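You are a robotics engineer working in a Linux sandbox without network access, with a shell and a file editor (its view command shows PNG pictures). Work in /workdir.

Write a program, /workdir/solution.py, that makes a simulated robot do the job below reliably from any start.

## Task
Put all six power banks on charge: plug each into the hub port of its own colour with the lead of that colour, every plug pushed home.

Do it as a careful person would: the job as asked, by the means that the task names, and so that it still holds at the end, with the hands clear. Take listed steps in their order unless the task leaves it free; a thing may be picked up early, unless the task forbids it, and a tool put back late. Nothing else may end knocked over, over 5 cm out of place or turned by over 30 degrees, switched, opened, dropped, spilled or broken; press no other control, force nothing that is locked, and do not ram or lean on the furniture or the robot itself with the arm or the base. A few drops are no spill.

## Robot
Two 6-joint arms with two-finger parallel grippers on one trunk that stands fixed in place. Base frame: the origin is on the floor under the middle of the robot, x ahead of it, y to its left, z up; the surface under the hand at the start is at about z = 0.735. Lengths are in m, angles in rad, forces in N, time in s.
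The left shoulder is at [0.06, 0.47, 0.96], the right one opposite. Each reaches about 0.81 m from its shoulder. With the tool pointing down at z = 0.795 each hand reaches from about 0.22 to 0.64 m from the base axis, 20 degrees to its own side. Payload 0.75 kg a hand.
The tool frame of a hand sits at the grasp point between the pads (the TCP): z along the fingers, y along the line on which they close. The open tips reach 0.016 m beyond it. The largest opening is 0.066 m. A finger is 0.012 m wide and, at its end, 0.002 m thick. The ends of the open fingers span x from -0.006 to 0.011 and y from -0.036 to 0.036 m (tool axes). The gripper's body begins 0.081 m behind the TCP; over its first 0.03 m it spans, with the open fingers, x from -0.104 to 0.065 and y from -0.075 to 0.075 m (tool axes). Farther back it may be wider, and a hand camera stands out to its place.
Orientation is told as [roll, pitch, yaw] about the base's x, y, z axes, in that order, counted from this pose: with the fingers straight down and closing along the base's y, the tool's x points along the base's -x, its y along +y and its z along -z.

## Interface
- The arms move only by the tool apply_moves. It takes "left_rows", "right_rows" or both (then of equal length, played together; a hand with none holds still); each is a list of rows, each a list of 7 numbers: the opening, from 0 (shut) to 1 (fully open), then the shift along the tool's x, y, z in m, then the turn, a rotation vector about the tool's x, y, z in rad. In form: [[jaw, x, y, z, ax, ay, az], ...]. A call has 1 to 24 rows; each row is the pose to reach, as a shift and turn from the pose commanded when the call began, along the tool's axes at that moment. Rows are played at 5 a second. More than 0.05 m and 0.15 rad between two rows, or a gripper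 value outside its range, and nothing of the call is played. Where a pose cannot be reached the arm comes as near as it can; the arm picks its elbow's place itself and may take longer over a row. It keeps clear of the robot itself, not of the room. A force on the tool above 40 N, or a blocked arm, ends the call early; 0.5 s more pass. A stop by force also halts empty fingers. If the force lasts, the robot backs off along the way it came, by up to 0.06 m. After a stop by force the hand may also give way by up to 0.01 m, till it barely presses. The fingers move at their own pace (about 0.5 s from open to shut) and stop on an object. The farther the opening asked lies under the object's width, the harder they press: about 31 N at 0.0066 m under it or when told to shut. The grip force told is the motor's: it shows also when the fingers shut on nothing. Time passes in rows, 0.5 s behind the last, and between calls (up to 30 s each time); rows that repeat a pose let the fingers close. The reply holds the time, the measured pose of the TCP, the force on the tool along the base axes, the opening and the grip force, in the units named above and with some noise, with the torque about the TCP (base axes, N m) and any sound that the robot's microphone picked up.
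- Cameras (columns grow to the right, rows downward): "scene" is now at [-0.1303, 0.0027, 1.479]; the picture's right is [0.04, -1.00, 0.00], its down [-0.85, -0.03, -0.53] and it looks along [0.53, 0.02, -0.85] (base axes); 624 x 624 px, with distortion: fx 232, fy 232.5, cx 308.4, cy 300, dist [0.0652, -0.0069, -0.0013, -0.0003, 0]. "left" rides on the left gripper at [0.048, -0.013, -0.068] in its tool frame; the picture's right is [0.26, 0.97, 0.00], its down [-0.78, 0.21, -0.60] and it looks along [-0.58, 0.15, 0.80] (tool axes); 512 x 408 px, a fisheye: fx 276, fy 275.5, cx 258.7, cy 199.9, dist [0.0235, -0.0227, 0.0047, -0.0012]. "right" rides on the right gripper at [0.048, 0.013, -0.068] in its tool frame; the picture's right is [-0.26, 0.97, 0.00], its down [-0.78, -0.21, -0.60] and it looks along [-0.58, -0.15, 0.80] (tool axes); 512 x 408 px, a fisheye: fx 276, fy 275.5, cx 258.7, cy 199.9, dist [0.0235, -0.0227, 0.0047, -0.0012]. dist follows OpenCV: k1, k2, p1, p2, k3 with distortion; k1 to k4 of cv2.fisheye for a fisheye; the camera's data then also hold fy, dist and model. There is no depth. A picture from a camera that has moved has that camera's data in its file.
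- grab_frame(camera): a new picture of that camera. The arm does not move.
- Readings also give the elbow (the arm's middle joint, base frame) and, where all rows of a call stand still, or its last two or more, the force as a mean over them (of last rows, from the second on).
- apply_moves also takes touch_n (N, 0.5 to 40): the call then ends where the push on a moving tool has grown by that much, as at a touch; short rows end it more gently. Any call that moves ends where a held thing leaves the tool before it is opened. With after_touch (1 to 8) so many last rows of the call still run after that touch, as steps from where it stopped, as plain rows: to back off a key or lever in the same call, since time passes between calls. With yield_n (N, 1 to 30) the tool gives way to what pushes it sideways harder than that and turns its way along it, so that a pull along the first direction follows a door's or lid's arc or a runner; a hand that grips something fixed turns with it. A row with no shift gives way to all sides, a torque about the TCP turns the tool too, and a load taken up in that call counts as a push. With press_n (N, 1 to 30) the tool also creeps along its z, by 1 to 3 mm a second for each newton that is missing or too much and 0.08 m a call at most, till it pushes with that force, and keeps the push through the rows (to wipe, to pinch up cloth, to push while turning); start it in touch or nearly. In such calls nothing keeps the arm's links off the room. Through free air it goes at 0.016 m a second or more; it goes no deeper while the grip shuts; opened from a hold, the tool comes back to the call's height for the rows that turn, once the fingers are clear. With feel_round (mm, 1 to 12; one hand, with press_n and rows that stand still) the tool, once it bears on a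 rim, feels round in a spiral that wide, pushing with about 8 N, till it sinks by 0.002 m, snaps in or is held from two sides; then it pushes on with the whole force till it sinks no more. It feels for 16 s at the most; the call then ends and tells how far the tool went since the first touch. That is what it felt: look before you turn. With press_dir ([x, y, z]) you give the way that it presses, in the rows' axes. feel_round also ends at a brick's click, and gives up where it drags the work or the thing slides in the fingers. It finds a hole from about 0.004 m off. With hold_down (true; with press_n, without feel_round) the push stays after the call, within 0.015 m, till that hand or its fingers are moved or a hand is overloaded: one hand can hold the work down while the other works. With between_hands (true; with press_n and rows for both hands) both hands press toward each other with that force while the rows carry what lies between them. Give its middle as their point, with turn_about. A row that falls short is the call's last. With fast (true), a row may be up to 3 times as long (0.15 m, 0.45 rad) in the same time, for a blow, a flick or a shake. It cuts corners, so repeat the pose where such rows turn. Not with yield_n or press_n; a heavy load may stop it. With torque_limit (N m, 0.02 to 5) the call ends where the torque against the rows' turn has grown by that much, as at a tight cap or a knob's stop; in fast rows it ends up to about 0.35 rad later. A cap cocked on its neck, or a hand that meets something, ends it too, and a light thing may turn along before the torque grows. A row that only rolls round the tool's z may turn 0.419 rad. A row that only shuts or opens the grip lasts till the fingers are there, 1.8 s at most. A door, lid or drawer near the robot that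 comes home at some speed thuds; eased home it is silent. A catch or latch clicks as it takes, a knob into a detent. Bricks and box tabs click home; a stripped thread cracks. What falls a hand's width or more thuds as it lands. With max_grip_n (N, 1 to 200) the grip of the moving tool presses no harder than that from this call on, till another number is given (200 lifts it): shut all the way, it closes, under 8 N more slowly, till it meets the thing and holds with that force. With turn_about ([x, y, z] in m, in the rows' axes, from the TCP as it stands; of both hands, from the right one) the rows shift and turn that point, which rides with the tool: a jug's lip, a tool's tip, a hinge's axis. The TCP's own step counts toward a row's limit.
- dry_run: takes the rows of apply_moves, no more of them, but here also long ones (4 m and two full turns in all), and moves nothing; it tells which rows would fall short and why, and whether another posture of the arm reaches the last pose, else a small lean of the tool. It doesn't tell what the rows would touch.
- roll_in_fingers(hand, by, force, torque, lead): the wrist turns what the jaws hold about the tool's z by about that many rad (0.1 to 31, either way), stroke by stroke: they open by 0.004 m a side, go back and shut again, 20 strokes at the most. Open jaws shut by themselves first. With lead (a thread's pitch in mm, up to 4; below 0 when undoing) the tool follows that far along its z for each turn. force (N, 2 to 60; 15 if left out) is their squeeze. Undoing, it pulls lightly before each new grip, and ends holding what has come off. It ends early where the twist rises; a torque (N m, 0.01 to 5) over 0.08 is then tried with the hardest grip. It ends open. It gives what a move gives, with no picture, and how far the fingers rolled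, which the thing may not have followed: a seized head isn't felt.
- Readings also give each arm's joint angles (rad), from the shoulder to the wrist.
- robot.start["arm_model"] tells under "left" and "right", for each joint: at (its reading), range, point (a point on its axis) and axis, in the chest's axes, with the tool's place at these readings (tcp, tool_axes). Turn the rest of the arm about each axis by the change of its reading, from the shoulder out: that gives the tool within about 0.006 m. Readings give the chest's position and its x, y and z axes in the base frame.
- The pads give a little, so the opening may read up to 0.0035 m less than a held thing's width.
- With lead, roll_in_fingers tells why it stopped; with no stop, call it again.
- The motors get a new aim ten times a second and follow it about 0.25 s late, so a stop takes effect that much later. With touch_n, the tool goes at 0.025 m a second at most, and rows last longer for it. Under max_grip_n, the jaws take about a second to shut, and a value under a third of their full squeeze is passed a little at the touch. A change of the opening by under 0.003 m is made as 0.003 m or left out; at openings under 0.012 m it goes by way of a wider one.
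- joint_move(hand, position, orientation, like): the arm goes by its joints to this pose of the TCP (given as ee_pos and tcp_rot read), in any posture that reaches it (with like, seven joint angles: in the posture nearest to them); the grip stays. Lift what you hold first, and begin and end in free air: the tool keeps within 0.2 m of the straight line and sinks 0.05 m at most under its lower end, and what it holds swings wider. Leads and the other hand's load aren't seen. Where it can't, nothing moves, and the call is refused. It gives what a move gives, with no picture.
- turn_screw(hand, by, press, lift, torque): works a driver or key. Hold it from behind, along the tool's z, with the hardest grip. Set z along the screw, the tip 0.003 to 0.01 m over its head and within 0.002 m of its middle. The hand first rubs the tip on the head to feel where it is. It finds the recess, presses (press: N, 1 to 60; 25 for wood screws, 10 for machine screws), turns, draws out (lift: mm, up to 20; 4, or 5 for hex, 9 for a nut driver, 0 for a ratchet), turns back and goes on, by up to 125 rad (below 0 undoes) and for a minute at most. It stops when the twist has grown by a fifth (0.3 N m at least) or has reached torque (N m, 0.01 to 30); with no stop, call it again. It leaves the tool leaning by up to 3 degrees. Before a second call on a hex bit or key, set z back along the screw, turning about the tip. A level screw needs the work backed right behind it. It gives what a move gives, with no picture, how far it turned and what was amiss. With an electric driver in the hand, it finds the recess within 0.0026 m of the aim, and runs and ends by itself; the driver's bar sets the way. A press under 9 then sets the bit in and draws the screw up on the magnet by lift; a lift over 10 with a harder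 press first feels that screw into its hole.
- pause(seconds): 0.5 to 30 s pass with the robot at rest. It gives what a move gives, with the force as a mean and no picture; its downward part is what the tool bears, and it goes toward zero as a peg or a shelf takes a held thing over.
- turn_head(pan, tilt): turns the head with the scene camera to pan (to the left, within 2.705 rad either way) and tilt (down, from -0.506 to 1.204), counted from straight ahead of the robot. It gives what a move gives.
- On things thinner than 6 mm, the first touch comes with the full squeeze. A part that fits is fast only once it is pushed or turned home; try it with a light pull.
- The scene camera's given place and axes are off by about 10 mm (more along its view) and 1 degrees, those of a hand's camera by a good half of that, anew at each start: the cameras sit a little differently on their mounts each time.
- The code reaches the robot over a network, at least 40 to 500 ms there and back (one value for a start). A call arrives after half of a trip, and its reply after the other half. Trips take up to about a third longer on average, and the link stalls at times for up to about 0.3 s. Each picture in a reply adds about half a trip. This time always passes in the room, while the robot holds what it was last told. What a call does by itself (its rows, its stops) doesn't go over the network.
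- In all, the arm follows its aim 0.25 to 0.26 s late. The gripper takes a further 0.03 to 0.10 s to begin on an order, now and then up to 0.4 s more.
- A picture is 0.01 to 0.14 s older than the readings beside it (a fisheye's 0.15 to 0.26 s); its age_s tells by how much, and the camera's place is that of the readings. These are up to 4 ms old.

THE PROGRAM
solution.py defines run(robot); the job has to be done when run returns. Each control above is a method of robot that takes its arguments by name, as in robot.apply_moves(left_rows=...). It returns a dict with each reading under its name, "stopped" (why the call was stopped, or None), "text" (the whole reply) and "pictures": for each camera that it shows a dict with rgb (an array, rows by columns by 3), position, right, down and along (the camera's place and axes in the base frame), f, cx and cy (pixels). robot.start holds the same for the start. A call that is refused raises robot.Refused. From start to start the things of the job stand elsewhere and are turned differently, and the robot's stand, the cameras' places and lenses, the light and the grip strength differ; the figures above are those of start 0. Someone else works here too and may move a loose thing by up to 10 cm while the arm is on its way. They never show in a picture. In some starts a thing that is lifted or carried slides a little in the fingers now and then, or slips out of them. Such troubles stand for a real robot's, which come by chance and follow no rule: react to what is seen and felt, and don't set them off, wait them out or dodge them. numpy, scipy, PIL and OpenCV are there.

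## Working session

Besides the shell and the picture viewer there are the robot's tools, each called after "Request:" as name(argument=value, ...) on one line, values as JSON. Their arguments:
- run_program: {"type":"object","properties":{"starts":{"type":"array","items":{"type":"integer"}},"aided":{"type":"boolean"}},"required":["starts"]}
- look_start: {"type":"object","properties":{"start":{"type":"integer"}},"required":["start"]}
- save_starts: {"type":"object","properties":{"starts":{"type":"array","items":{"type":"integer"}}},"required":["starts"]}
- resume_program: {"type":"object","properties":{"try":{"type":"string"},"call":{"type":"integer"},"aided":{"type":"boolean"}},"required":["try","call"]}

Start 0 reads:
time: 0.0
left_ee_pos: [0.3939, 0.3053, 1.0914]
left_tcp_rot: [0.007, 0.014, 0.0]
left_ft_force: [0.8, -0.7, 0.7]
left_torque: [0.04, 0.06, 0.01]
left_width: 0.0661
left_grasp_force: 0.0
left_joint angles: [0.459, 0.061, 0.0, 1.393, 0.0, 1.703, 0.457]
left_elbow: [0.129, 0.4359, 1.2561]
right_ee_pos: [0.3509, -0.031, 0.9698]
right_tcp_rot: [-0.014, 0.009, 0.005]
right_ft_force: [0.4, -0.2, 1.0]
right_torque: [-0.05, 0.03, -0.04]
right_width: 0.0661
right_grasp_force: 0.1
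right_joint angles: [0.986, 0.654, 0.0, 0.888, 0.0, 1.614, 0.981]
right_elbow: [0.1869, -0.278, 1.1619]
chest position: [0.0, -0.0002, 0.96]
chest axes: [[1.0, 0.0004, 0.0], [-0.0004, 1.0, 0.0], [0.0, 0.0, 1.0]]
head pan, tilt: [0.037, 1.014]
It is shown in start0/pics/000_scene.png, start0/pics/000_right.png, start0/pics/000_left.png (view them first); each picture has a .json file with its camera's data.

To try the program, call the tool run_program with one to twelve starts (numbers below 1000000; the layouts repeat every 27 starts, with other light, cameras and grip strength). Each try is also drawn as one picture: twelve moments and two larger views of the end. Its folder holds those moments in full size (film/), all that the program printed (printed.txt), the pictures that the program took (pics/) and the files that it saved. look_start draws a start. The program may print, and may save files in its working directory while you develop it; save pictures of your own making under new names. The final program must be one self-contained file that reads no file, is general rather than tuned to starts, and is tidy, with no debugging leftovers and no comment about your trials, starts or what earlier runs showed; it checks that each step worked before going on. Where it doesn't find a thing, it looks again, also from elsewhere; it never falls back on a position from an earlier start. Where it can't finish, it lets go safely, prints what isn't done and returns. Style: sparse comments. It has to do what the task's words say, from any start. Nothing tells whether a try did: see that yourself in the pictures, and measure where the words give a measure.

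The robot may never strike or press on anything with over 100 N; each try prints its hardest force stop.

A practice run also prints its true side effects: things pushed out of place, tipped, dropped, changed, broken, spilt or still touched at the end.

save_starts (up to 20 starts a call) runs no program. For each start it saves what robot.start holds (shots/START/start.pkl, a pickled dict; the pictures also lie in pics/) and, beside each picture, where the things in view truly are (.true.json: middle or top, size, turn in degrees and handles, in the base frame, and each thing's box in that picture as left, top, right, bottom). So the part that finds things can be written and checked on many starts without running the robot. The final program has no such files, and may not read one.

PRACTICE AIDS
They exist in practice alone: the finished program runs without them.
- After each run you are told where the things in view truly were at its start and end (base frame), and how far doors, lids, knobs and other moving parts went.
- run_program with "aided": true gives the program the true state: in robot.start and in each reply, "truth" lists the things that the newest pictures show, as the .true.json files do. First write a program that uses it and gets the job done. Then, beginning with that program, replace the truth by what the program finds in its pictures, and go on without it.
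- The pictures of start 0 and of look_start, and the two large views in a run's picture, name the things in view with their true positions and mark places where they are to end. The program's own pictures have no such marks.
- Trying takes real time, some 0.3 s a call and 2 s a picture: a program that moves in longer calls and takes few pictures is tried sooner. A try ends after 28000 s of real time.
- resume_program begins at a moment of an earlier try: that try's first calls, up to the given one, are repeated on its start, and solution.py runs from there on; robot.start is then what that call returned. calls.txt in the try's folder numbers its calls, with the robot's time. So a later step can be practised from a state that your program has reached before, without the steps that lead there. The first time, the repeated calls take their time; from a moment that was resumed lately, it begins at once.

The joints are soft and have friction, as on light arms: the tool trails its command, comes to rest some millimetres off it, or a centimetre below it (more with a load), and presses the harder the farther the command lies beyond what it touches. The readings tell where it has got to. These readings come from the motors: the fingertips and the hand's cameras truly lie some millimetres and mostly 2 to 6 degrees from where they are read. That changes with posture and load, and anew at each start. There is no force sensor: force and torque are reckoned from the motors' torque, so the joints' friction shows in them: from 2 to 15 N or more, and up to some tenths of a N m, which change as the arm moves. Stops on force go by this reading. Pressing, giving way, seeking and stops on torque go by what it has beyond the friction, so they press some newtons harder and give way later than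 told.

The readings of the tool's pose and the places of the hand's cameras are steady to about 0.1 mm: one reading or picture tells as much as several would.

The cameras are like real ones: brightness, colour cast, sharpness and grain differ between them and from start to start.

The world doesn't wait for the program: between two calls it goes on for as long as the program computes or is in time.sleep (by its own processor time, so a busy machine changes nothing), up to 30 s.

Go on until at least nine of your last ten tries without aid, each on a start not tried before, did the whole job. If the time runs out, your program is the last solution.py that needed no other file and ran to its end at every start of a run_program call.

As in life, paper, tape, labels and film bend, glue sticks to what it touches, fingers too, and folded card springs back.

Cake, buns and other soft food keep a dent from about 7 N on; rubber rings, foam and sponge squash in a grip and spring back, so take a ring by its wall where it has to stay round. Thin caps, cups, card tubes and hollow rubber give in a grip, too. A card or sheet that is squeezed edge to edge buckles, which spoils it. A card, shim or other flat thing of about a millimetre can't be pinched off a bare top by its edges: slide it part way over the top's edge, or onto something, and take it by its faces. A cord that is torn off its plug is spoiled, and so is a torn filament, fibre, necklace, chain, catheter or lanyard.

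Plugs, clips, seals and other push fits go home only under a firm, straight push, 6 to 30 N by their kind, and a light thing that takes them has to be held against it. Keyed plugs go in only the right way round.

```bash
cd /workdir; ls -laR . | head -50; cat start0/pics/*.json; nproc; free -g; python3 -V
```

```text
.:
total 16
drwxr-xr-x  4 agent agent 4096 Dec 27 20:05 .
drwxr-xr-x 22 root  root  4096 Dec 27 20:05 ..
drwxr-xr-x  2 agent agent 4096 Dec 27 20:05 pics
drwxr-xr-x  3 agent agent 4096 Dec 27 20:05 start0

./pics:
total 8
drwxr-xr-x 2 agent agent 4096 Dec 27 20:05 .
drwxr-xr-x 4 agent agent 4096 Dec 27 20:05 ..

./start0:
total 12
drwxr-xr-x 3 agent agent 4096 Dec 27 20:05 .
drwxr-xr-x 4 agent agent 4096 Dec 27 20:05 ..
drwxr-xr-x 2 agent agent 4096 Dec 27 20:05 pics

./start0/pics:
total 1028
drwxr-xr-x 2 agent agent   4096 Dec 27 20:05 .
drwxr-xr-x 3 agent agent   4096 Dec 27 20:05 ..
-rw-r--r-- 1 agent agent    271 Jan  1  1970 000_left.json
-rw-r--r-- 1 agent agent 258010 Jan  1  1970 000_left.png
-rw-r--r-- 1 agent agent    277 Jan  1  1970 000_right.json
-rw-r--r-- 1 agent agent 303713 Jan  1  1970 000_right.png
-rw-r--r-- 1 agent agent    276 Jan  1  1970 000_scene.json
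-rw-r--r-- 1 agent agent 463280 Jan  1  1970 000_scene.png
{"position": [0.3474, 0.2929, 1.1592], "right": [-0.2561, 0.9666, 0.0103], "down": [0.7846, 0.2017, 0.5864], "along": [0.5647, 0.1583, -0.81], "f": 276.0, "cx": 258.7, "cy": 199.9, "fy": 275.5, "dist": [0.0235, -0.0227, 0.0047, -0.0012], "model": "fisheye", "age_s": 0.2}{"position": [0.3025, -0.0185, 1.038], "right": [0.2511, 0.9679, -0.0155], "down": [0.7829, -0.1937, 0.5912], "along": [0.5693, -0.1606, -0.8063], "f": 276.0, "cx": 258.7, "cy": 199.9, "fy": 275.5, "dist": [0.0235, -0.0227, 0.0047, -0.0012], "model": "fisheye", "age_s": 0.218}{"position": [-0.1303, 0.0027, 1.479], "right": [0.0363, -0.9993, 0.0], "down": [-0.8484, -0.0308, -0.5284], "along": [0.5281, 0.0192, -0.849], "f": 232.0, "cx": 308.4, "cy": 300.0, "fy": 232.5, "dist": [0.0652, -0.0069, -0.0013, -0.0003, 0], "model": "radial", "age_s": 0.02}2
               total        used        free      shared  buff/cache   available
Mem:               3           0           3           0           0           3
Swap:              0           0           0
Python 3.13.15
```

View /workdir/start0/pics/000_scene.png

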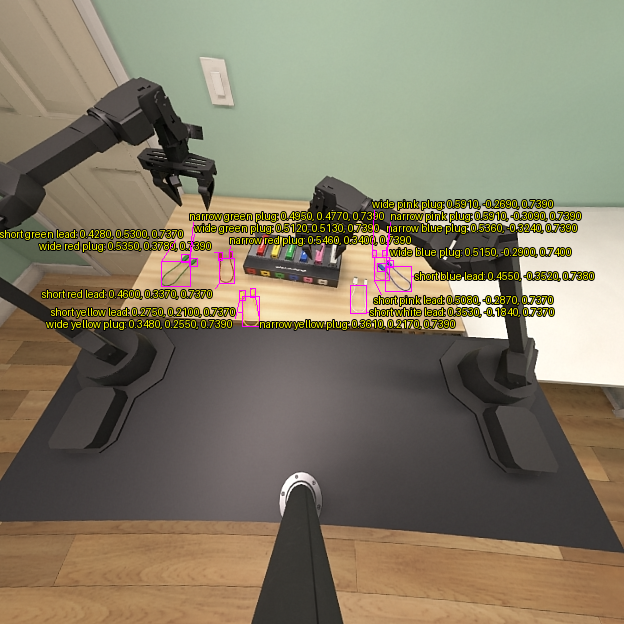

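View /workdir/start0/pics/000_right.png

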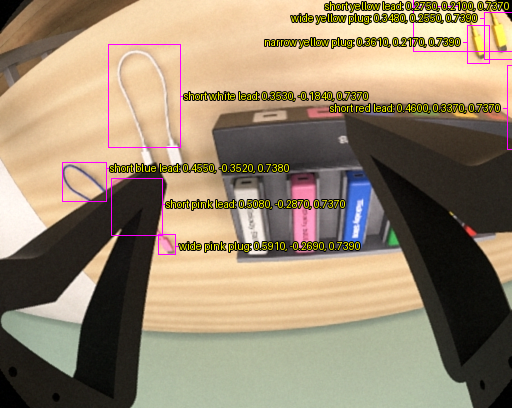

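View /workdir/start0/pics/000_left.png

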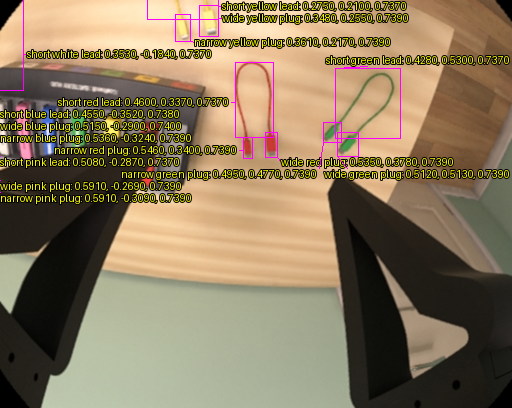

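Request:
save_starts(starts=[0,1,2,3,4,5,6,7,8,9,10,11,12,13,14,15,16,17,18,19])

```text
shots/0: start.pkl, pics/000_scene.true.json, pics/000_right.true.json, pics/000_left.true.json
shots/1: start.pkl, pics/000_scene.true.json, pics/000_right.true.json, pics/000_left.true.json
shots/2: start.pkl, pics/000_scene.true.json, pics/000_right.true.json, pics/000_left.true.json
shots/3: start.pkl, pics/000_scene.true.json, pics/000_right.true.json, pics/000_left.true.json
shots/4: start.pkl, pics/000_scene.true.json, pics/000_right.true.json, pics/000_left.true.json
shots/5: start.pkl, pics/000_scene.true.json, pics/000_right.true.json, pics/000_left.true.json
shots/6: start.pkl, pics/000_scene.true.json, pics/000_right.true.json, pics/000_left.true.json
shots/7: start.pkl, pics/000_scene.true.json, pics/000_right.true.json, pics/000_left.true.json
shots/8: start.pkl, pics/000_scene.true.json, pics/000_right.true.json, pics/000_left.true.json
shots/9: start.pkl, pics/000_scene.true.json, pics/000_right.true.json, pics/000_left.true.json
shots/10: start.pkl, pics/000_scene.true.json, pics/000_right.true.json, pics/000_left.true.json
shots/11: start.pkl, pics/000_scene.true.json, pics/000_right.true.json, pics/000_left.true.json
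shots/12: start.pkl, pics/000_scene.true.json, pics/000_right.true.json, pics/000_left.true.json
shots/13: start.pkl, pics/000_scene.true.json, pics/000_right.true.json, pics/000_left.true.json
shots/14: start.pkl, pics/000_scene.true.json, pics/000_right.true.json, pics/000_left.true.json
shots/15: start.pkl, pics/000_scene.true.json, pics/000_right.true.json, pics/000_left.true.json
shots/16: start.pkl, pics/000_scene.true.json, pics/000_right.true.json, pics/000_left.true.json
shots/17: start.pkl, pics/000_scene.true.json, pics/000_right.true.json, pics/000_left.true.json
shots/18: start.pkl, pics/000_scene.true.json, pics/000_right.true.json, pics/000_left.true.json
shots/19: start.pkl, pics/000_scene.true.json, pics/000_right.true.json, pics/000_left.true.json
```

Request:
look_start(start=1)

```text
time: 0.0
left_ee_pos: [0.3257, 0.1356, 0.9988]
left_tcp_rot: [0.014, 0.01, -0.003]
left_ft_force: [-0.2, -0.6, 1.2]
left_torque: [-0.01, 0.02, -0.02]
left_width: 0.066
left_grasp_force: 0.1
left_joint angles: [0.899, 0.253, 0.0, 1.442, 0.0, 1.464, 0.894]
left_elbow: [0.1427, 0.366, 1.2359]
right_ee_pos: [0.3264, -0.1329, 1.002]
right_tcp_rot: [-0.012, 0.009, 0.005]
right_ft_force: [0.0, 0.1, -0.1]
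right_torque: [0.0, -0.05, -0.02]
right_width: 0.066
right_grasp_force: 0.0
right_joint angles: [0.902, 0.26, 0.0, 1.421, 0.0, 1.477, 0.895]
right_elbow: [0.1431, -0.3641, 1.2351]
chest position: [-0.0002, -0.0, 0.96]
chest axes: [[1.0, 0.0, 0.0], [0.0, 1.0, 0.0], [0.0, 0.0, 1.0]]
head pan, tilt: [-0.08, 0.782]
pictures: runs/002_start1/pics/000_scene.png, runs/002_start1/pics/000_right.png, runs/002_start1/pics/000_left.png
```

```bash
cd /workdir; ls shots/0/pics runs/*/*; cat shots/0/pics/000_scene.true.json; echo; python3 -c "
import pickle
d=pickle.load(open('shots/0/start.pkl','rb'))
for k,v in d.items():
    if k=='pictures':
        for c,p in v.items(): print(c,{a:(b if a!='rgb' else b.shape) for a,b in p.items()})
    else: print(k,repr(v))
"; python3 -c "import cv2, scipy, numpy; print(cv2.__version__, scipy.__version__, numpy.__version__)"; pip list 2>/dev/null
```

```text
runs/002_start1/pics:
000_left.json
000_left.png
000_right.json
000_right.png
000_scene.json
000_scene.png

shots/0/pics:
000_left.json
000_left.png
000_left.true.json
000_right.json
000_right.png
000_right.true.json
000_scene.json
000_scene.png
000_scene.true.json
{"time_s": 0.0, "things": [{"name": "short red lead", "centre": [0.46, 0.337, 0.737], "corners": [[0.408, 0.341, 0.737], [0.417, 0.309, 0.737], [0.528, 0.335, 0.739], [0.514, 0.373, 0.739]], "top_z": 0.739, "box": [219, 258, 234, 283]}, {"name": "wide red plug", "centre": [0.535, 0.378, 0.739], "size": [0.016, 0.008, 0.045], "yaw": -75.0, "tilt": 90, "foot_top_z": [0.735, 0.743], "box": [218, 252, 222, 260]}, {"name": "narrow red plug", "centre": [0.546, 0.34, 0.739], "size": [0.012, 0.008, 0.038], "yaw": -75.0, "tilt": 90, "foot_top_z": [0.735, 0.743], "box": [229, 251, 232, 258]}, {"name": "short yellow lead", "centre": [0.275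, 0.21, 0.737], "corners": [[0.225, 0.21, 0.737], [0.235, 0.179, 0.737], [0.344, 0.212, 0.739], [0.327, 0.248, 0.739]], "top_z": 0.739, "box": [242, 296, 259, 326]}, {"name": "wide yellow plug", "centre": [0.348, 0.255, 0.739], "size": [0.016, 0.008, 0.045], "yaw": -71.0, "tilt": 90, "foot_top_z": [0.735, 0.743], "box": [239, 290, 245, 300]}, {"name": "narrow yellow plug", "centre": [0.361, 0.217, 0.739], "size": [0.012, 0.008, 0.038], "yaw": -71.0, "tilt": 90, "foot_top_z": [0.735, 0.743], "box": [250, 288, 255, 297]}, {"name": "short green lead", "centre": [0.428, 0.53, 0.737], "corners": [[0.377, 0.532, 0.737], [0.479, 0.485, 0.739], [0.492, 0.523, 0.739], [0.393, 0.564, 0.737]], "top_z": 0.739, "box": [161, 261, 190, 286]}, {"name": "wide green plug", "centre": [0.512, 0.513, 0.739], "size": [0.016, 0.008, 0.045], "yaw": -115.0, "tilt": 90, "foot_top_z": [0.735, 0.743], "box": [181, 254, 190, 262]}, {"name": "narrow green plug", "centre": [0.495, 0.477, 0.739], "size": [0.012, 0.008, 0.038], "yaw": -115.0, "tilt": 90, "foot_top_z": [0.735, 0.743], "box": [189, 258, 197, 266]}, {"name": "short blue lead", "centre": [0.455, -0.352, 0.738], "corners": [[0.407, -0.362, 0.737], [0.43, -0.392, 0.737], [0.52, -0.334, 0.739], [0.497, -0.302, 0.741]], "top_z": 0.741, "box": [385, 266, 411, 291]}, {"name": "wide blue plug", "centre": [0.515, -0.29, 0.74], "size": [0.016, 0.008, 0.045], "yaw": -57.0, "tilt": 87, "foot_top_z": [0.735, 0.745], "box": [377, 263, 386, 271]}, {"name": "narrow blue plug", "centre": [0.536, -0.324, 0.739], "size": [0.012, 0.008, 0.038], "yaw": -59.0, "tilt": 90, "foot_top_z": [0.735, 0.743], "box": [386, 260, 393, 267]}, {"name": "short pink lead", "centre": [0.508, -0.287, 0.737], "corners": [[0.462, -0.269, 0.737], [0.465, -0.308, 0.737], [0.573, -0.308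, 0.739], [0.57, -0.268, 0.739]], "top_z": 0.739, "box": [374, 257, 389, 280]}, {"name": "wide pink plug", "centre": [0.591, -0.269, 0.739], "size": [0.016, 0.008, 0.045], "yaw": -92.0, "tilt": 90, "foot_top_z": [0.735, 0.743], "box": [372, 250, 376, 257]}, {"name": "narrow pink plug", "centre": [0.591, -0.309, 0.739], "size": [0.012, 0.008, 0.038], "yaw": -91.0, "tilt": 90, "foot_top_z": [0.735, 0.743], "box": [382, 250, 386, 257]}, {"name": "short white lead", "centre": [0.353, -0.184, 0.737], "corners": [[0.304, -0.197, 0.737], [0.414, -0.214, 0.739], [0.417, -0.174, 0.739], [0.307, -0.164, 0.737]], "top_z": 0.739, "box": [350, 285, 366, 313]}]}
stopped None
text 'time: 0.0\nleft_ee_pos: [0.3939, 0.3053, 1.0914]\nleft_tcp_rot: [0.007, 0.014, 0.0]\nleft_ft_force: [0.8, -0.7, 0.7]\nleft_torque: [0.04, 0.06, 0.01]\nleft_width: 0.0661\nleft_grasp_force: 0.0\nleft_joint angles: [0.459, 0.061, 0.0, 1.393, 0.0, 1.703, 0.457]\nleft_elbow: [0.129, 0.4359, 1.2561]\nright_ee_pos: [0.3509, -0.031, 0.9698]\nright_tcp_rot: [-0.014, 0.009, 0.005]\nright_ft_force: [0.4, -0.2, 1.0]\nright_torque: [-0.05, 0.03, -0.04]\nright_width: 0.0661\nright_grasp_force: 0.1\nright_joint angles: [0.986, 0.654, 0.0, 0.888, 0.0, 1.614, 0.981]\nright_elbow: [0.1869, -0.278, 1.1619]\nchest position: [0.0, -0.0002, 0.96]\nchest axes: [[1.0, 0.0004, 0.0], [-0.0004, 1.0, 0.0], [0.0, 0.0, 1.0]]\nhead pan, tilt: [0.037, 1.014]'
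time 0.0
left_ee_pos [0.3939, 0.3053, 1.0914]
left_tcp_rot [0.007, 0.014, 0.0]
left_ft_force [0.8, -0.7, 0.7]
left_torque [0.04, 0.06, 0.01]
left_width 0.0661
left_grasp_force 0.0
left_joint angles [0.459, 0.061, 0.0, 1.393, 0.0, 1.703, 0.457]
left_elbow [0.129, 0.4359, 1.2561]
right_ee_pos [0.3509, -0.031, 0.9698]
right_tcp_rot [-0.014, 0.009, 0.005]
right_ft_force [0.4, -0.2, 1.0]
right_torque [-0.05, 0.03, -0.04]
right_width 0.0661
right_grasp_force 0.1
right_joint angles [0.986, 0.654, 0.0, 0.888, 0.0, 1.614, 0.981]
right_elbow [0.1869, -0.278, 1.1619]
chest position [0.0, -0.0002, 0.96]
chest axes [[1.0, 0.0004, 0.0], [-0.0004, 1.0, 0.0], [0.0, 0.0, 1.0]]
head pan, tilt [0.037, 1.014]
scene {'position': array([-0.1303,  0.0027,  1.479 ]), 'right': array([ 0.0363, -0.9993,  0.    ]), 'down': array([-0.8484, -0.0308, -0.5284]), 'along': array([ 0.5281,  0.0192, -0.849 ]), 'f': 232.0, 'cx': 308.4, 'cy': 300.0, 'fy': 232.5, 'dist': array([ 0.0652, -0.0069, -0.0013, -0.0003,  0.    ]), 'model': 'radial', 'age_s': 0.02, 'rgb': (624, 624, 3)}
right {'position': array([ 0.3025, -0.0185,  1.038 ]), 'right': array([ 0.2511,  0.9679, -0.0155]), 'down': array([ 0.7829, -0.1937,  0.5912]), 'along': array([ 0.5693, -0.1606, -0.8063]), 'f': 276.0, 'cx': 258.7, 'cy': 199.9, 'fy': 275.5, 'dist': array([ 0.0235, -0.0227,  0.0047, -0.0012]), 'model': 'fisheye', 'age_s': 0.218, 'rgb': (408, 512, 3)}
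left {'position': array([0.3474, 0.2929, 1.1592]), 'right': array([-0.2561,  0.9666,  0.0103]), 'down': array([0.7846, 0.2017, 0.5864]), 'along': array([ 0.5647,  0.1583, -0.81  ]), 'f': 276.0, 'cx': 258.7, 'cy': 199.9, 'fy': 275.5, 'dist': array([ 0.0235, -0.0227,  0.0047, -0.0012]), 'model': 'fisheye', 'age_s': 0.2, 'rgb': (408, 512, 3)}
arm_model {'left': {'at': [0.45832, 0.06056, 0.0, 1.3926, 0.00052, 1.70414, 0.45693], 'range': [[-3.05433, 3.05433], [-1.81514, 1.22173], [0.0, 0.0], [0.03491, 3.10669], [-3.05433, 3.05433], [-1.8326, 2.19911], [-3.05433, 3.05433]], 'point': [[0.06, 0.47, -0.048], [0.06, 0.47, 0.0], [0.06, 0.47, 0.0], [0.1296, 0.4357, 0.2958], [0.3077, 0.3478, 0.3193], [0.3968, 0.3038, 0.331], [0.3953, 0.3045, 0.2263]], 'axis': [[0.0, 0.0, -1.0], [0.4424, 0.8968, 0.0], [0.0, 0.0, 0.0], [0.4424, 0.8968, 0.0], [-0.8906, 0.4394, -0.1173], [0.4425, 0.8968, -0.0005], [0.0143, -0.0066, 0.9999]], 'slides': [False, False, False, False, False, False, False], 'tcp': [0.394, 0.3052, 0.1313], 'tool_axes': [[-0.9999, 0.0006, 0.0135], [0.0006, 1.0, 0.0065], [-0.0135, 0.0066, -0.9999]]}, 'right': {'at': [0.98541, 0.65537, 0.0, 0.8889, 0.00087, 1.61408, 0.98035], 'range': [[-3.05433, 3.05433], [-1.81514, 1.22173], [0.0, 0.0], [0.03491, 3.10669], [-3.05433, 3.05433], [-1.8326, 2.19911], [-3.05433, 3.05433]], 'point': [[0.06, -0.47, -0.0481], [0.06, -0.47, 0.0], [0.06, -0.47, 0.0], [0.1871, -0.2783, 0.2016], [0.2975, -0.1116, 0.2069], [0.3528, -0.0283, 0.2095], [0.3517, -0.0297, 0.1048]], 'axis': [[0.0, 0.0, 1.0], [-0.8335, 0.5525, 0.0], [0.0, 0.0, 0.0], [-0.8335, 0.5525, 0.0], [0.5523, 0.8333, 0.0265], [-0.8336, 0.5524, 0.0008], [-0.01, -0.0136, -0.9999]], 'slides': [False, False, False, False, False, False, False], 'tcp': [0.3509, -0.031, 0.0098], 'tool_axes': [[-0.9999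, -0.0042, 0.0092], [-0.0044, 0.9999, -0.0135], [-0.0092, -0.0136, -0.9999]]}}
4.12.0 1.16.1 2.3.5
```

View /workdir/runs/002_start1/pics/000_scene.png

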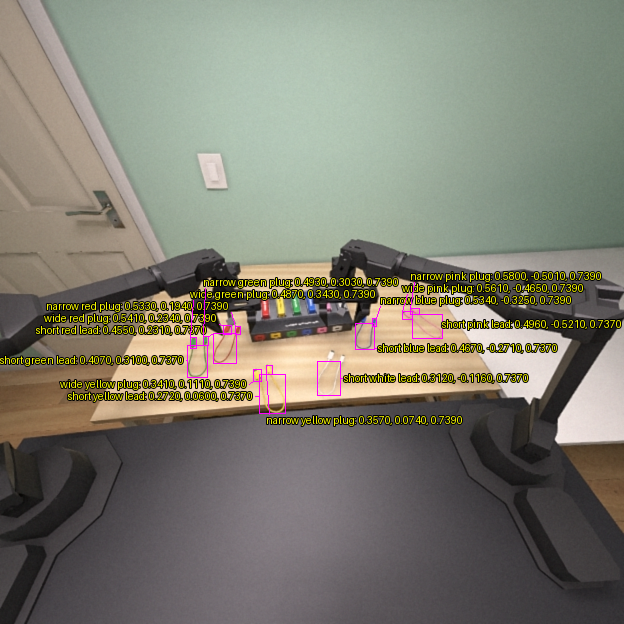

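```bash
cd /workdir; mkdir -p tmp; python3 -c "
import pickle,cv2,numpy as np
ims=[]
for s in range(12):
    d=pickle.load(open(f'shots/{s}/start.pkl','rb'))
    im=d['pictures']['scene']['rgb']
    ims.append(cv2.resize(im,(468,468),interpolation=cv2.INTER_AREA))
    print(s,d['head pan, tilt'],d['left_ee_pos'],d['right_ee_pos'],d['pictures']['scene']['position'],d['pictures']['scene']['f'],d['pictures']['left']['f'],im.shape,d['pictures']['left']['rgb'].shape)
g=np.vstack([np.hstack(ims[i*4:i*4+4]) for i in range(3)])
cv2.imwrite('tmp/a.png',g[:,:,::-1])
d=pickle.load(open(f'shots/0/start.pkl','rb'))
im=d['pictures']['scene']['rgb'][200:340,140:430]
cv2.imwrite('tmp/b.png',cv2.resize(im,None,fx=5,fy=5,interpolation=cv2.INTER_CUBIC)[:,:,::-1])
im=d['pictures']['right']['rgb']
cv2.imwrite('tmp/c.png',cv2.resize(im,None,fx=3,fy=3,interpolation=cv2.INTER_CUBIC)[:,:,::-1])
"
python3 -c "
import json,glob
names=set()
for f in glob.glob('/workdir/shots/*/pics/*.true.json'):
    for t in json.load(open(f))['things']: names.add(t['name'])
print(sorted(names))
"
```

```text
0 [0.037, 1.014] [0.3939, 0.3053, 1.0914] [0.3509, -0.031, 0.9698] [-0.1303  0.0027  1.479 ] 232.0 276.0 (624, 624, 3) (408, 512, 3)
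1 [-0.08, 0.782] [0.3257, 0.1356, 0.9988] [0.3264, -0.1329, 1.002] [-0.115  -0.0074  1.4988] 259.8 276.0 (624, 624, 3) (408, 512, 3)
2 [-0.25, 1.0] [0.2857, 0.0403, 1.0459] [0.3089, -0.1715, 1.0998] [-0.1317 -0.0192  1.48  ] 279.8 276.0 (624, 624, 3) (408, 512, 3)
3 [-0.106, 1.047] [0.3764, 0.1788, 0.9948] [0.3768, -0.1787, 0.9928] [-0.1332 -0.0078  1.4765] 311.2 276.0 (624, 624, 3) (408, 512, 3)
4 [0.033, 1.047] [0.3924, 0.3009, 1.014] [0.3457, -0.0658, 0.9996] [-0.1328  0.0024  1.4765] 256.9 276.0 (624, 624, 3) (408, 512, 3)
5 [0.103, 0.778] [0.3374, 0.2467, 1.0986] [0.2761, -0.0828, 1.0565] [-0.1151  0.0095  1.4989] 255.3 276.0 (624, 624, 3) (408, 512, 3)
6 [-0.045, 0.859] [0.2703, 0.1033, 1.0682] [0.3363, -0.1063, 1.0472] [-0.1195 -0.004   1.4917] 309.9 276.0 (624, 624, 3) (408, 512, 3)
7 [-0.106, 0.757] [0.3682, 0.1964, 1.0062] [0.2723, -0.0952, 1.0857] [-0.114  -0.0099  1.501 ] 256.5 276.0 (624, 624, 3) (408, 512, 3)
8 [0.061, 0.866] [0.3435, 0.2386, 1.0828] [0.3495, -0.0367, 0.9689] [-0.12    0.0053  1.4911] 238.9 276.0 (624, 624, 3) (408, 512, 3)
9 [-0.119, 0.906] [0.3132, 0.164, 1.0929] [0.3238, -0.1405, 1.0442] [-0.1232 -0.0101  1.4877] 253.5 276.0 (624, 624, 3) (408, 512, 3)
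10 [-0.056, 0.937] [0.2592, 0.1287, 1.1002] [0.3439, -0.0774, 1.0304] [-0.1249 -0.0045  1.485 ] 277.9 276.0 (624, 624, 3) (408, 512, 3)
11 [-0.183, 0.864] [0.3988, 0.1203, 0.9703] [0.3154, -0.1589, 1.069] [-0.1212 -0.0159  1.4913] 249.2 276.0 (624, 624, 3) (408, 512, 3)
['narrow blue plug', 'narrow green plug', 'narrow pink plug', 'narrow red plug', 'narrow yellow plug', 'short blue lead', 'short green lead', 'short pink lead', 'short red lead', 'short white lead', 'short yellow lead', 'wide blue plug', 'wide green plug', 'wide pink plug', 'wide red plug', 'wide yellow plug']
```

View /workdir/tmp/a.png

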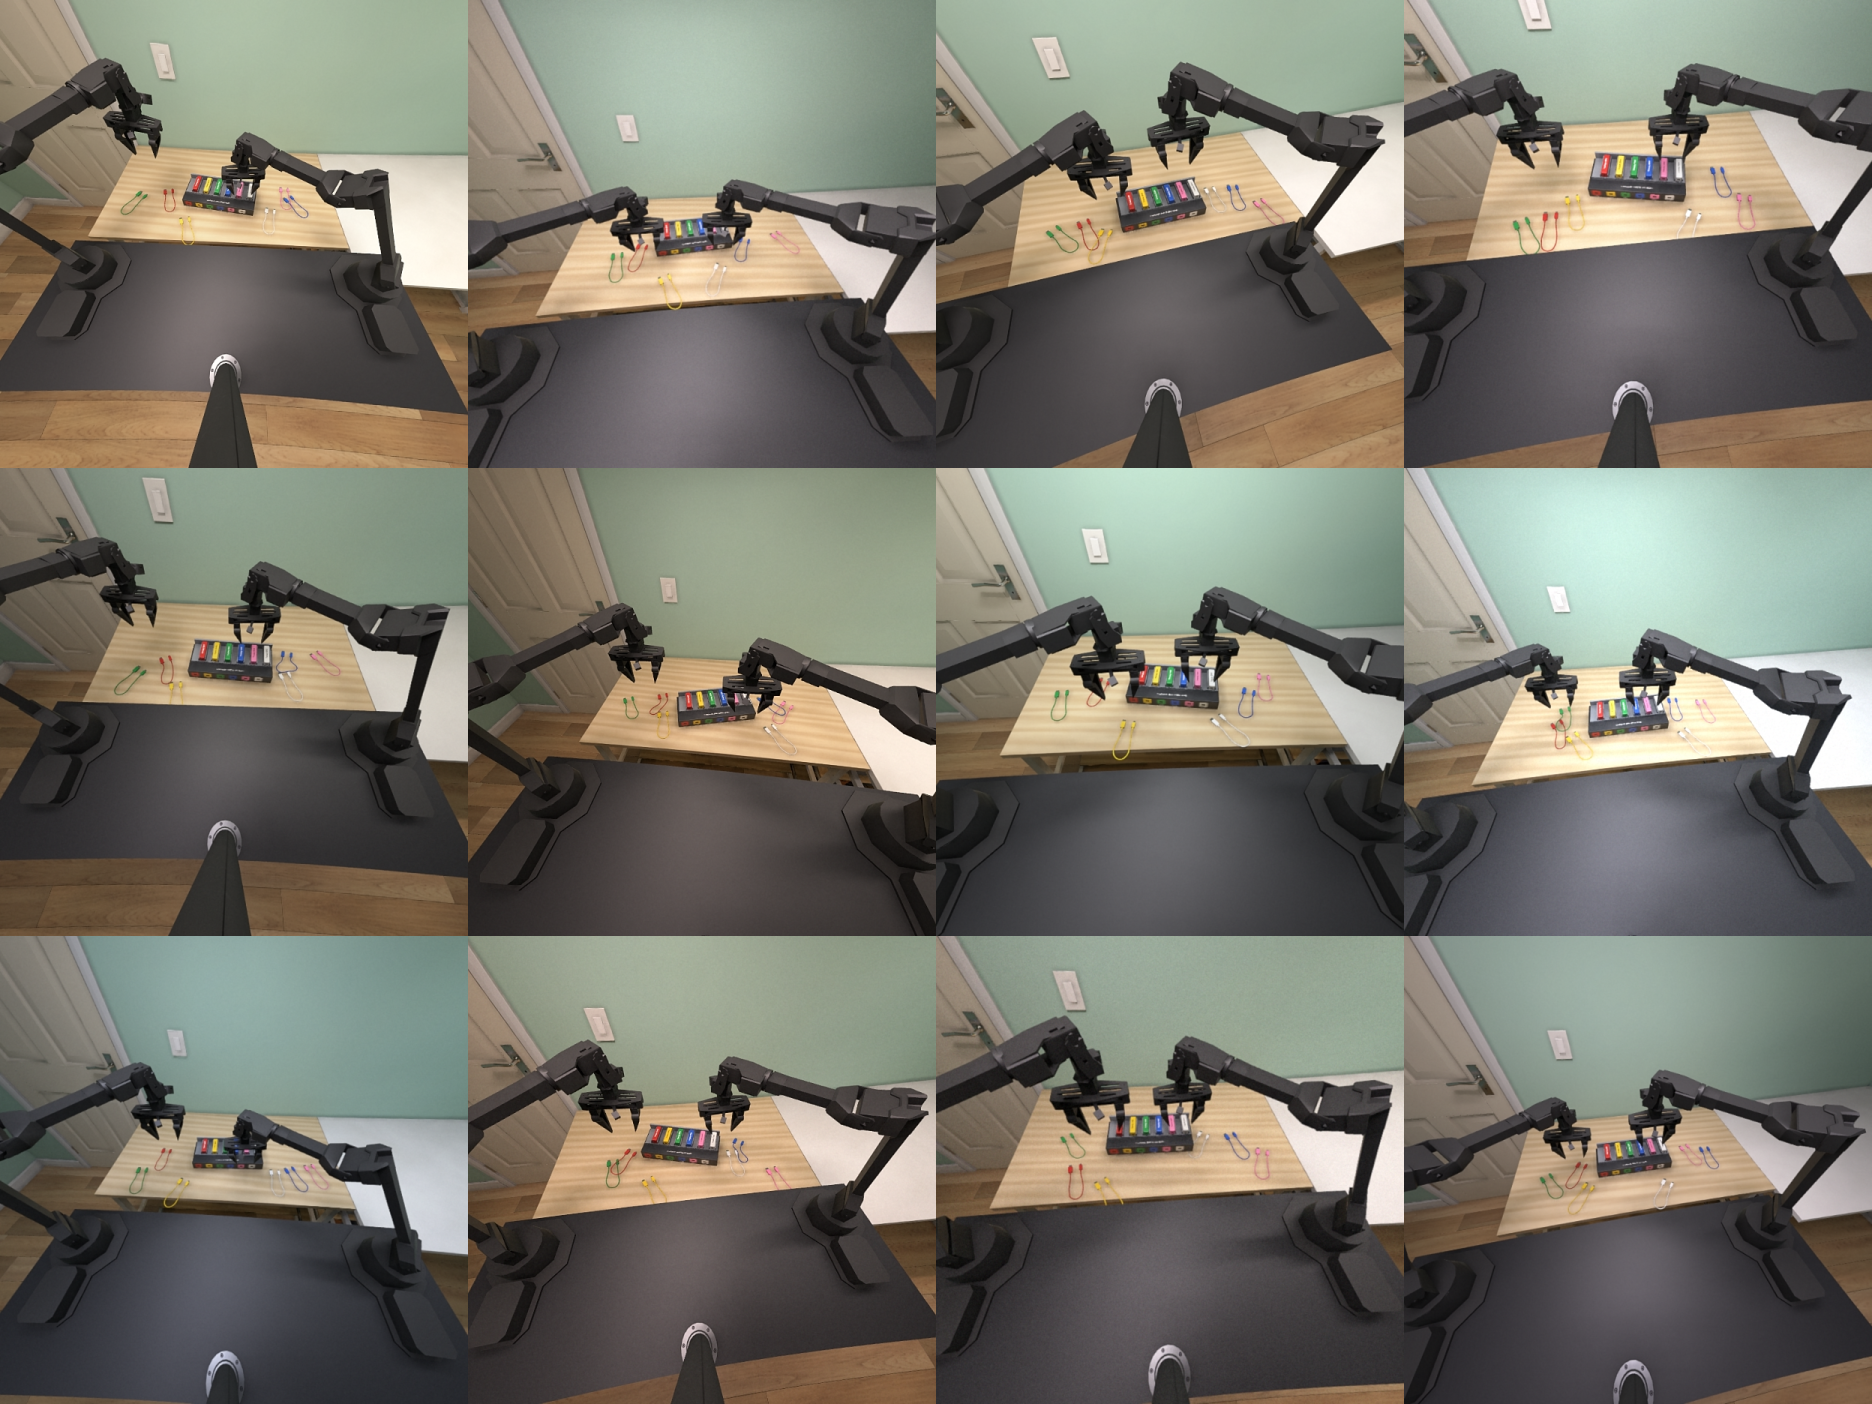

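View /workdir/tmp/b.png

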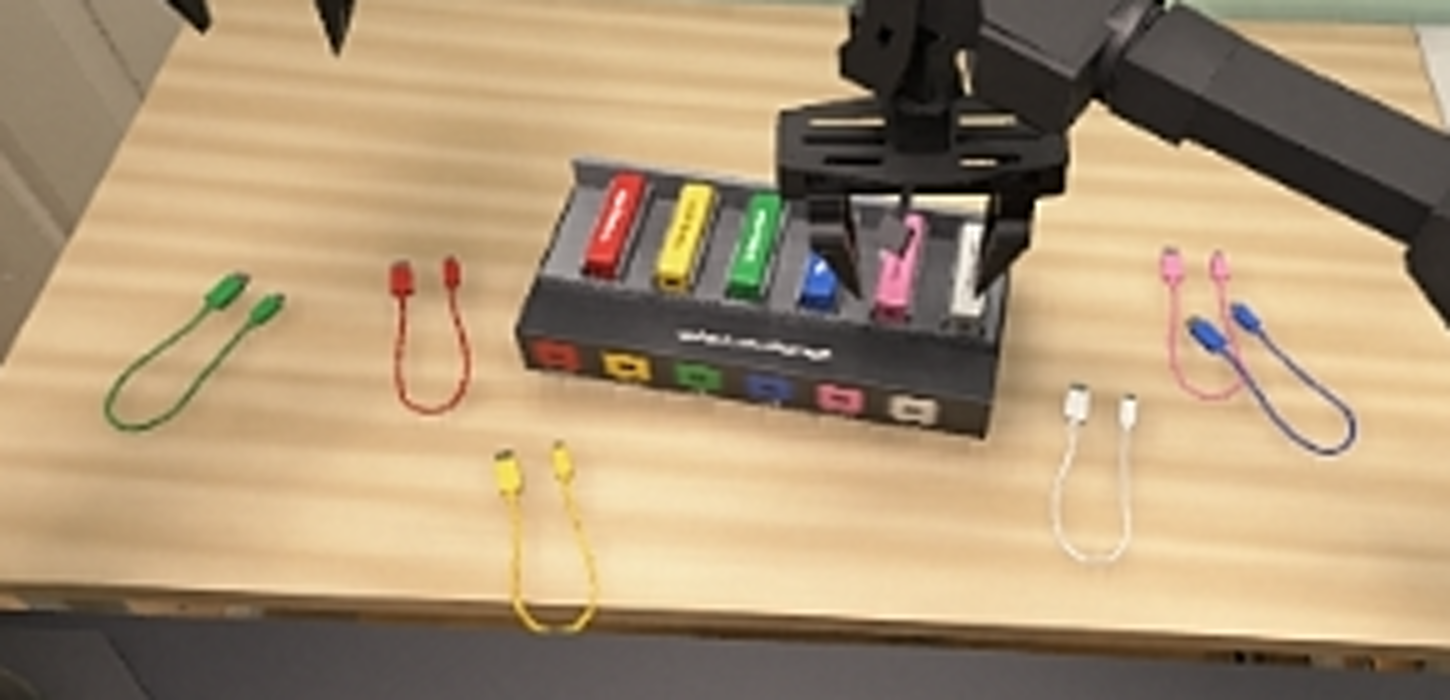

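View /workdir/tmp/c.png

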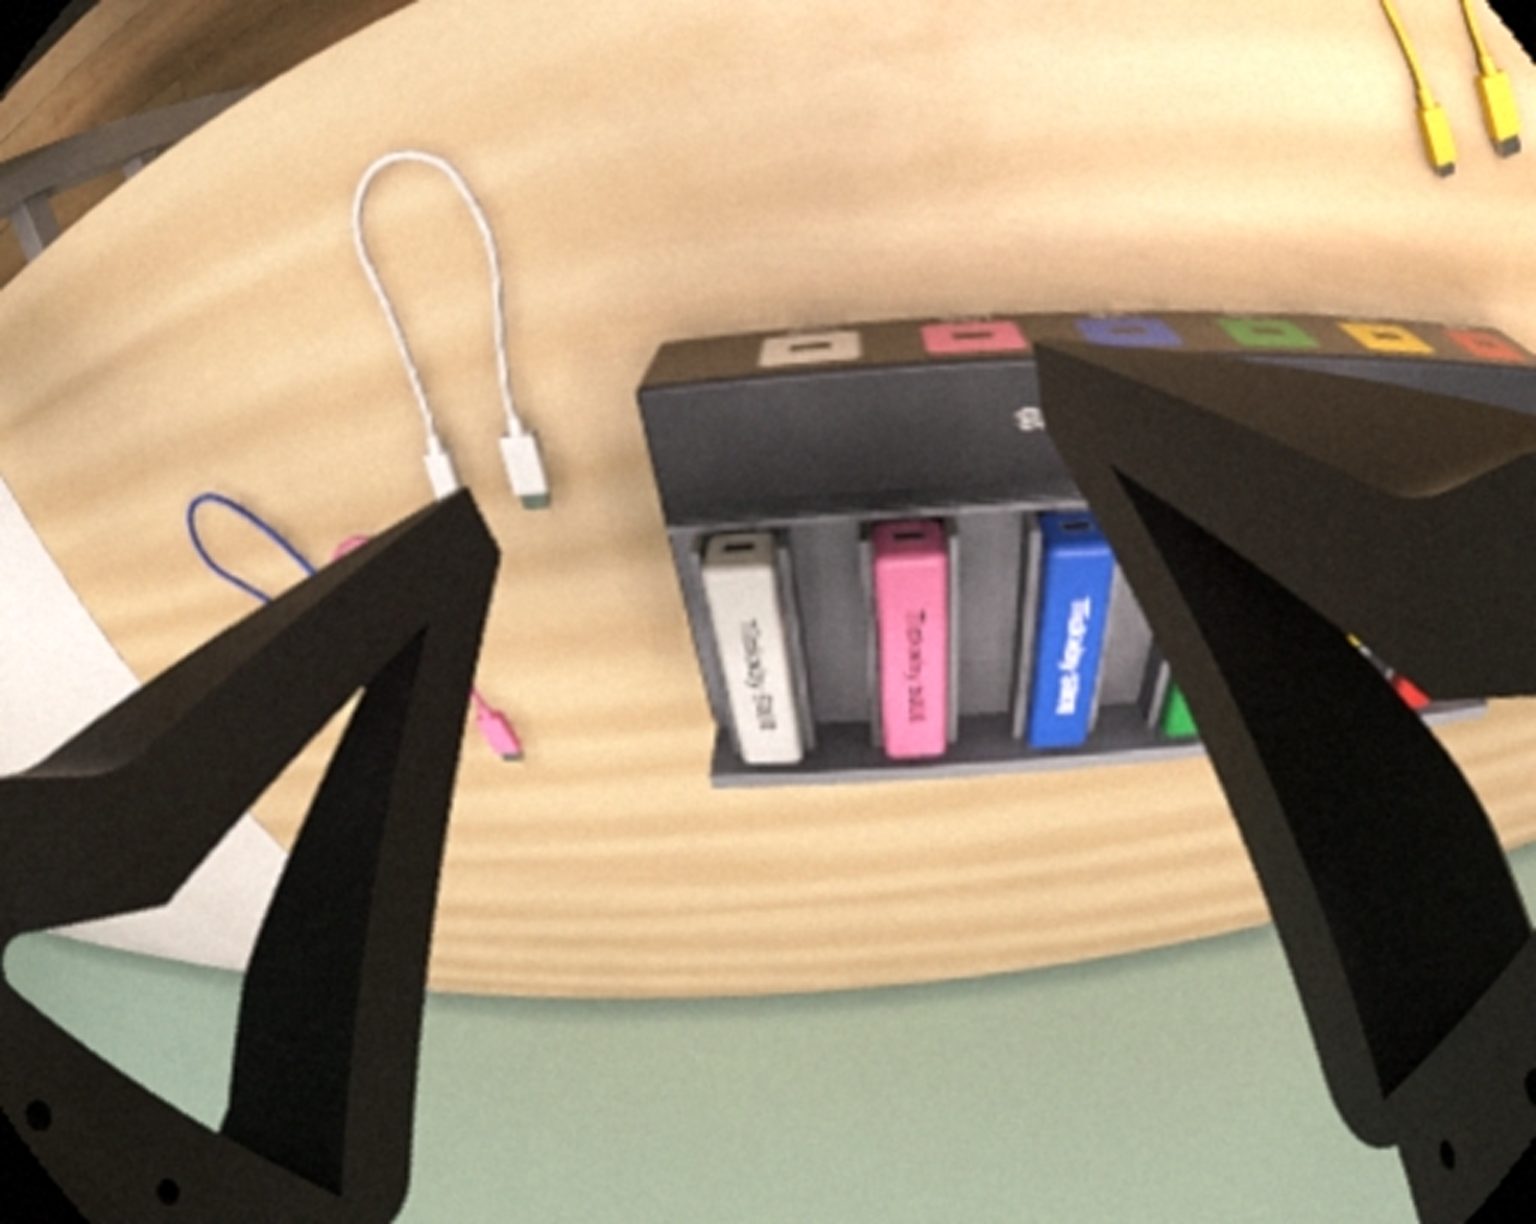

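Request:
save_starts(starts=[20,21,22,23,24,25,26,27,28,29,30,31,32,33,34,35,36,37,38,39])

```text
shots/20: start.pkl, pics/000_scene.true.json, pics/000_right.true.json, pics/000_left.true.json
shots/21: start.pkl, pics/000_scene.true.json, pics/000_right.true.json, pics/000_left.true.json
shots/22: start.pkl, pics/000_scene.true.json, pics/000_right.true.json, pics/000_left.true.json
shots/23: start.pkl, pics/000_scene.true.json, pics/000_right.true.json, pics/000_left.true.json
shots/24: start.pkl, pics/000_scene.true.json, pics/000_right.true.json, pics/000_left.true.json
shots/25: start.pkl, pics/000_scene.true.json, pics/000_right.true.json, pics/000_left.true.json
shots/26: start.pkl, pics/000_scene.true.json, pics/000_right.true.json, pics/000_left.true.json
shots/27: start.pkl, pics/000_scene.true.json, pics/000_right.true.json, pics/000_left.true.json
shots/28: start.pkl, pics/000_scene.true.json, pics/000_right.true.json, pics/000_left.true.json
shots/29: start.pkl, pics/000_scene.true.json, pics/000_right.true.json, pics/000_left.true.json
shots/30: start.pkl, pics/000_scene.true.json, pics/000_right.true.json, pics/000_left.true.json
shots/31: start.pkl, pics/000_scene.true.json, pics/000_right.true.json, pics/000_left.true.json
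shots/32: start.pkl, pics/000_scene.true.json, pics/000_right.true.json, pics/000_left.true.json
shots/33: start.pkl, pics/000_scene.true.json, pics/000_right.true.json, pics/000_left.true.json
shots/34: start.pkl, pics/000_scene.true.json, pics/000_right.true.json, pics/000_left.true.json
shots/35: start.pkl, pics/000_scene.true.json, pics/000_right.true.json, pics/000_left.true.json
shots/36: start.pkl, pics/000_scene.true.json, pics/000_right.true.json, pics/000_left.true.json
shots/37: start.pkl, pics/000_scene.true.json, pics/000_right.true.json, pics/000_left.true.json
shots/38: start.pkl, pics/000_scene.true.json, pics/000_right.true.json, pics/000_left.true.json
shots/39: start.pkl, pics/000_scene.true.json, pics/000_right.true.json, pics/000_left.true.json
```

```bash
cd /workdir; python3 -c "
import json,glob
for s in range(29):
    T={}
    for f in glob.glob(f'/workdir/shots/{s}/pics/*.true.json'):
        for t in json.load(open(f))['things']: T[t['name']]=t
    out=[]
    for c in 'red yellow green blue pink'.split():
        w=T.get(f'wide {c} plug'); n=T.get(f'narrow {c} plug')
        out.append('%s(%.2f,%.2f,%4d,%2d/%2d)'%(c[0],w['centre'][0],w['centre'][1],w['yaw']+90,w.get('tilt',0),n.get('tilt',0)) if w and n else c[0]+'?')
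    l=T.get('short white lead')
    print(s,' '.join(out),l['centre'] if l else None)
"
```

```text
0 r(0.54,0.38,  15,90/90) y(0.35,0.26,  19,90/90) g(0.51,0.51, -25,90/90) b(0.52,-0.29,  33,87/90) p(0.59,-0.27,  -2,90/90) [0.353, -0.184, 0.737]
1 r(0.54,0.23, -12,90/90) y(0.34,0.11,  23,90/90) g(0.49,0.34,   8,90/90) b(0.55,-0.29, -26,90/90) p(0.56,-0.47,  27,90/90) [0.312, -0.116, 0.737]
2 r(0.43,0.21,  14,90/90) y(0.37,0.13, -27,87/90) g(0.41,0.33,  35,90/90) b(0.47,-0.49, -10,90/90) p(0.35,-0.58,  12,90/90) [0.401, -0.407, 0.737]
3 r(0.37,0.27,   0,90/90) y(0.43,0.19,   9,90/90) g(0.34,0.36,  22,90/90) b(0.52,-0.41,  -3,90/90) p(0.37,-0.48, -16,90/90) [0.242, -0.24, 0.737]
4 r(0.45,0.33,  25,90/90) y(0.31,0.26,  10,90/90) g(0.40,0.44, -30,90/90) b(0.52,-0.25, -10,90/90) p(0.50,-0.40,  34,90/90) [0.311, -0.273, 0.737]
5 r(0.60,0.32,  23,90/90) y(0.47,0.29,  14,90/90) g(0.55,0.50,  29,90/90) b(0.62,-0.22,  40,90/90) p(0.61,-0.34, -34,87/90) [0.369, -0.295, 0.737]
6 r(0.64,0.28, -15,90/90) y(0.40,0.15,  -8,90/90) g(0.56,0.44,   7,90/90) b(0.55,-0.35, -23,90/90) p(0.63,-0.44, -14,90/90) [0.34, -0.266, 0.737]
7 r(0.48,0.31,  32,90/90) y(0.39,0.23,  37,90/90) g(0.57,0.29,  19,90/90) b(0.58,-0.28,  -4,90/90) p(0.55,-0.43,   1,90/90) [0.301, -0.346, 0.737]
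8 r(0.59,0.43,  -2,90/90) y(0.39,0.28, -19,90/90) g(0.44,0.51,   4,90/90) b(0.49,-0.27,  22,90/90) p(0.51,-0.37,  20,90/90) [0.388, -0.208, 0.737]
9 r(0.52,0.28, -30,90/90) y(0.33,0.18,  27,90/90) g(0.46,0.36,   6,90/90) b(0.53,-0.28, -32,90/90) p(0.32,-0.39,  10,90/90) [0.368, -0.251, 0.737]
10 r(0.39,0.36,  11,90/90) y(0.30,0.24,  31,90/90) g(0.56,0.42,  33,90/90) b(0.52,-0.33,  14,90/90) p(0.43,-0.44, -20,90/90) [0.465, -0.176, 0.737]
11 r(0.55,0.16, -25,90/90) y(0.41,0.13, -32,90/90) g(0.48,0.32,  28,90/90) b(0.54,-0.51,  -2,90/90) p(0.57,-0.41,  14,90/90) [0.285, -0.214, 0.737]
12 r(0.57,0.33,   3,90/90) y(0.32,0.31,  -3,90/90) g(0.52,0.40, -27,90/90) b(0.55,-0.24, -17,90/90) p(0.38,-0.33,   0,90/90) [0.302, -0.073, 0.737]
13 r(0.53,0.31,  20,90/90) y(0.48,0.20,  14,90/90) g(0.35,0.33, -21,90/90) b(0.50,-0.41,  22,90/90) p(0.54,-0.50,   2,90/90) [0.313, -0.322, 0.737]
14 r(0.48,0.21,  35,90/90) y(0.34,0.14,  22,90/90) g(0.52,0.31, -30,90/90) b(0.33,-0.47,   6,90/90) p(0.46,-0.58,  -4,90/90) [0.28, -0.369, 0.737]
15 r(0.51,0.25,  32,90/90) y(0.36,0.06, -21,90/90) g(0.55,0.37, -14,90/90) b(0.46,-0.41,  23,90/90) p(0.56,-0.44, -17,90/90) [0.295, -0.318, 0.737]
16 r(0.53,0.23,   4,90/90) y(0.54,0.14,  -2,90/90) g(0.49,0.34,  -1,90/90) b(0.56,-0.48,  31,90/90) p(0.35,-0.53,  14,90/90) [0.274, -0.36, 0.737]
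17 r(0.49,0.31, -23,90/90) y(0.36,0.26,  20,90/90) g(0.46,0.42, -19,90/90) b(0.34,-0.29,   2,90/90) p(0.45,-0.33,  34,90/90) [0.434, -0.234, 0.737]
18 r(0.56,0.39, -17,90/88) y(0.50,0.26, -16,90/90) g(0.62,0.32, -32,90/90) b(0.41,-0.30,  -5,90/90) p(0.61,-0.30,  19,90/90) [0.36, -0.157, 0.737]
19 r(0.55,0.34,  32,90/90) y(0.56,0.23,  15,90/90) g(0.57,0.44, -18,90/90) b(0.56,-0.26, -27,90/90) p(0.33,-0.44,  14,90/90) [0.373, -0.35, 0.737]
20 r(0.53,0.35,  29,90/90) y(0.37,0.31,  15,90/90) g(0.56,0.45, -26,90/90) b(0.59,-0.25, -37,90/90) p(0.46,-0.35, -17,90/90) [0.352, -0.196, 0.737]
21 r(0.45,0.36,  36,90/90) y(0.44,0.25,  15,90/90) g(0.37,0.43,   5,90/90) b(0.50,-0.34,  29,90/90) p(0.48,-0.44,  -9,87/90) [0.318, -0.219, 0.737]
22 r(0.52,0.26, -13,90/90) y(0.35,0.05,  16,90/90) g(0.60,0.31, -24,90/90) b(0.57,-0.38, -20,90/90) p(0.52,-0.49,  10,90/90) [0.414, -0.458, 0.737]
23 r(0.51,0.29,  11,90/90) y(0.44,0.23, -24,90/90) g(0.56,0.38, -27,90/90) b(0.34,-0.37,  40,90/90) p(0.53,-0.42,  -4,90/90) [0.454, -0.312, 0.737]
24 r(0.49,0.28, -11,90/90) y(0.29,0.04,  33,90/90) g(0.42,0.25,  -5,90/90) b(0.43,-0.41, -15,90/90) p(0.54,-0.45, -17,90/90) [0.263, -0.361, 0.737]
25 r(0.61,0.33,  37,90/90) y(0.53,0.27,  -5,90/90) g(0.50,0.37, -15,90/90) b(0.59,-0.28,   1,90/90) p(0.56,-0.40,  24,90/90) [0.439, -0.301, 0.737]
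26 r(0.59,0.40, -23,90/90) y(0.42,0.28,   2,90/90) g(0.51,0.33,   3,90/90) b(0.60,-0.30,  -8,90/90) p(0.53,-0.39,   4,90/90) [0.302, -0.263, 0.737]
27 r(0.54,0.38,  15,90/90) y(0.35,0.26,  19,90/90) g(0.51,0.51, -25,90/90) b(0.52,-0.29,  33,87/90) p(0.59,-0.27,  -2,90/90) [0.353, -0.185, 0.737]
28 r(0.54,0.23, -12,90/90) y(0.34,0.11,  23,90/90) g(0.49,0.34,   8,90/90) b(0.55,-0.29, -26,90/90) p(0.56,-0.47,  27,90/90) [0.312, -0.116, 0.737]
```

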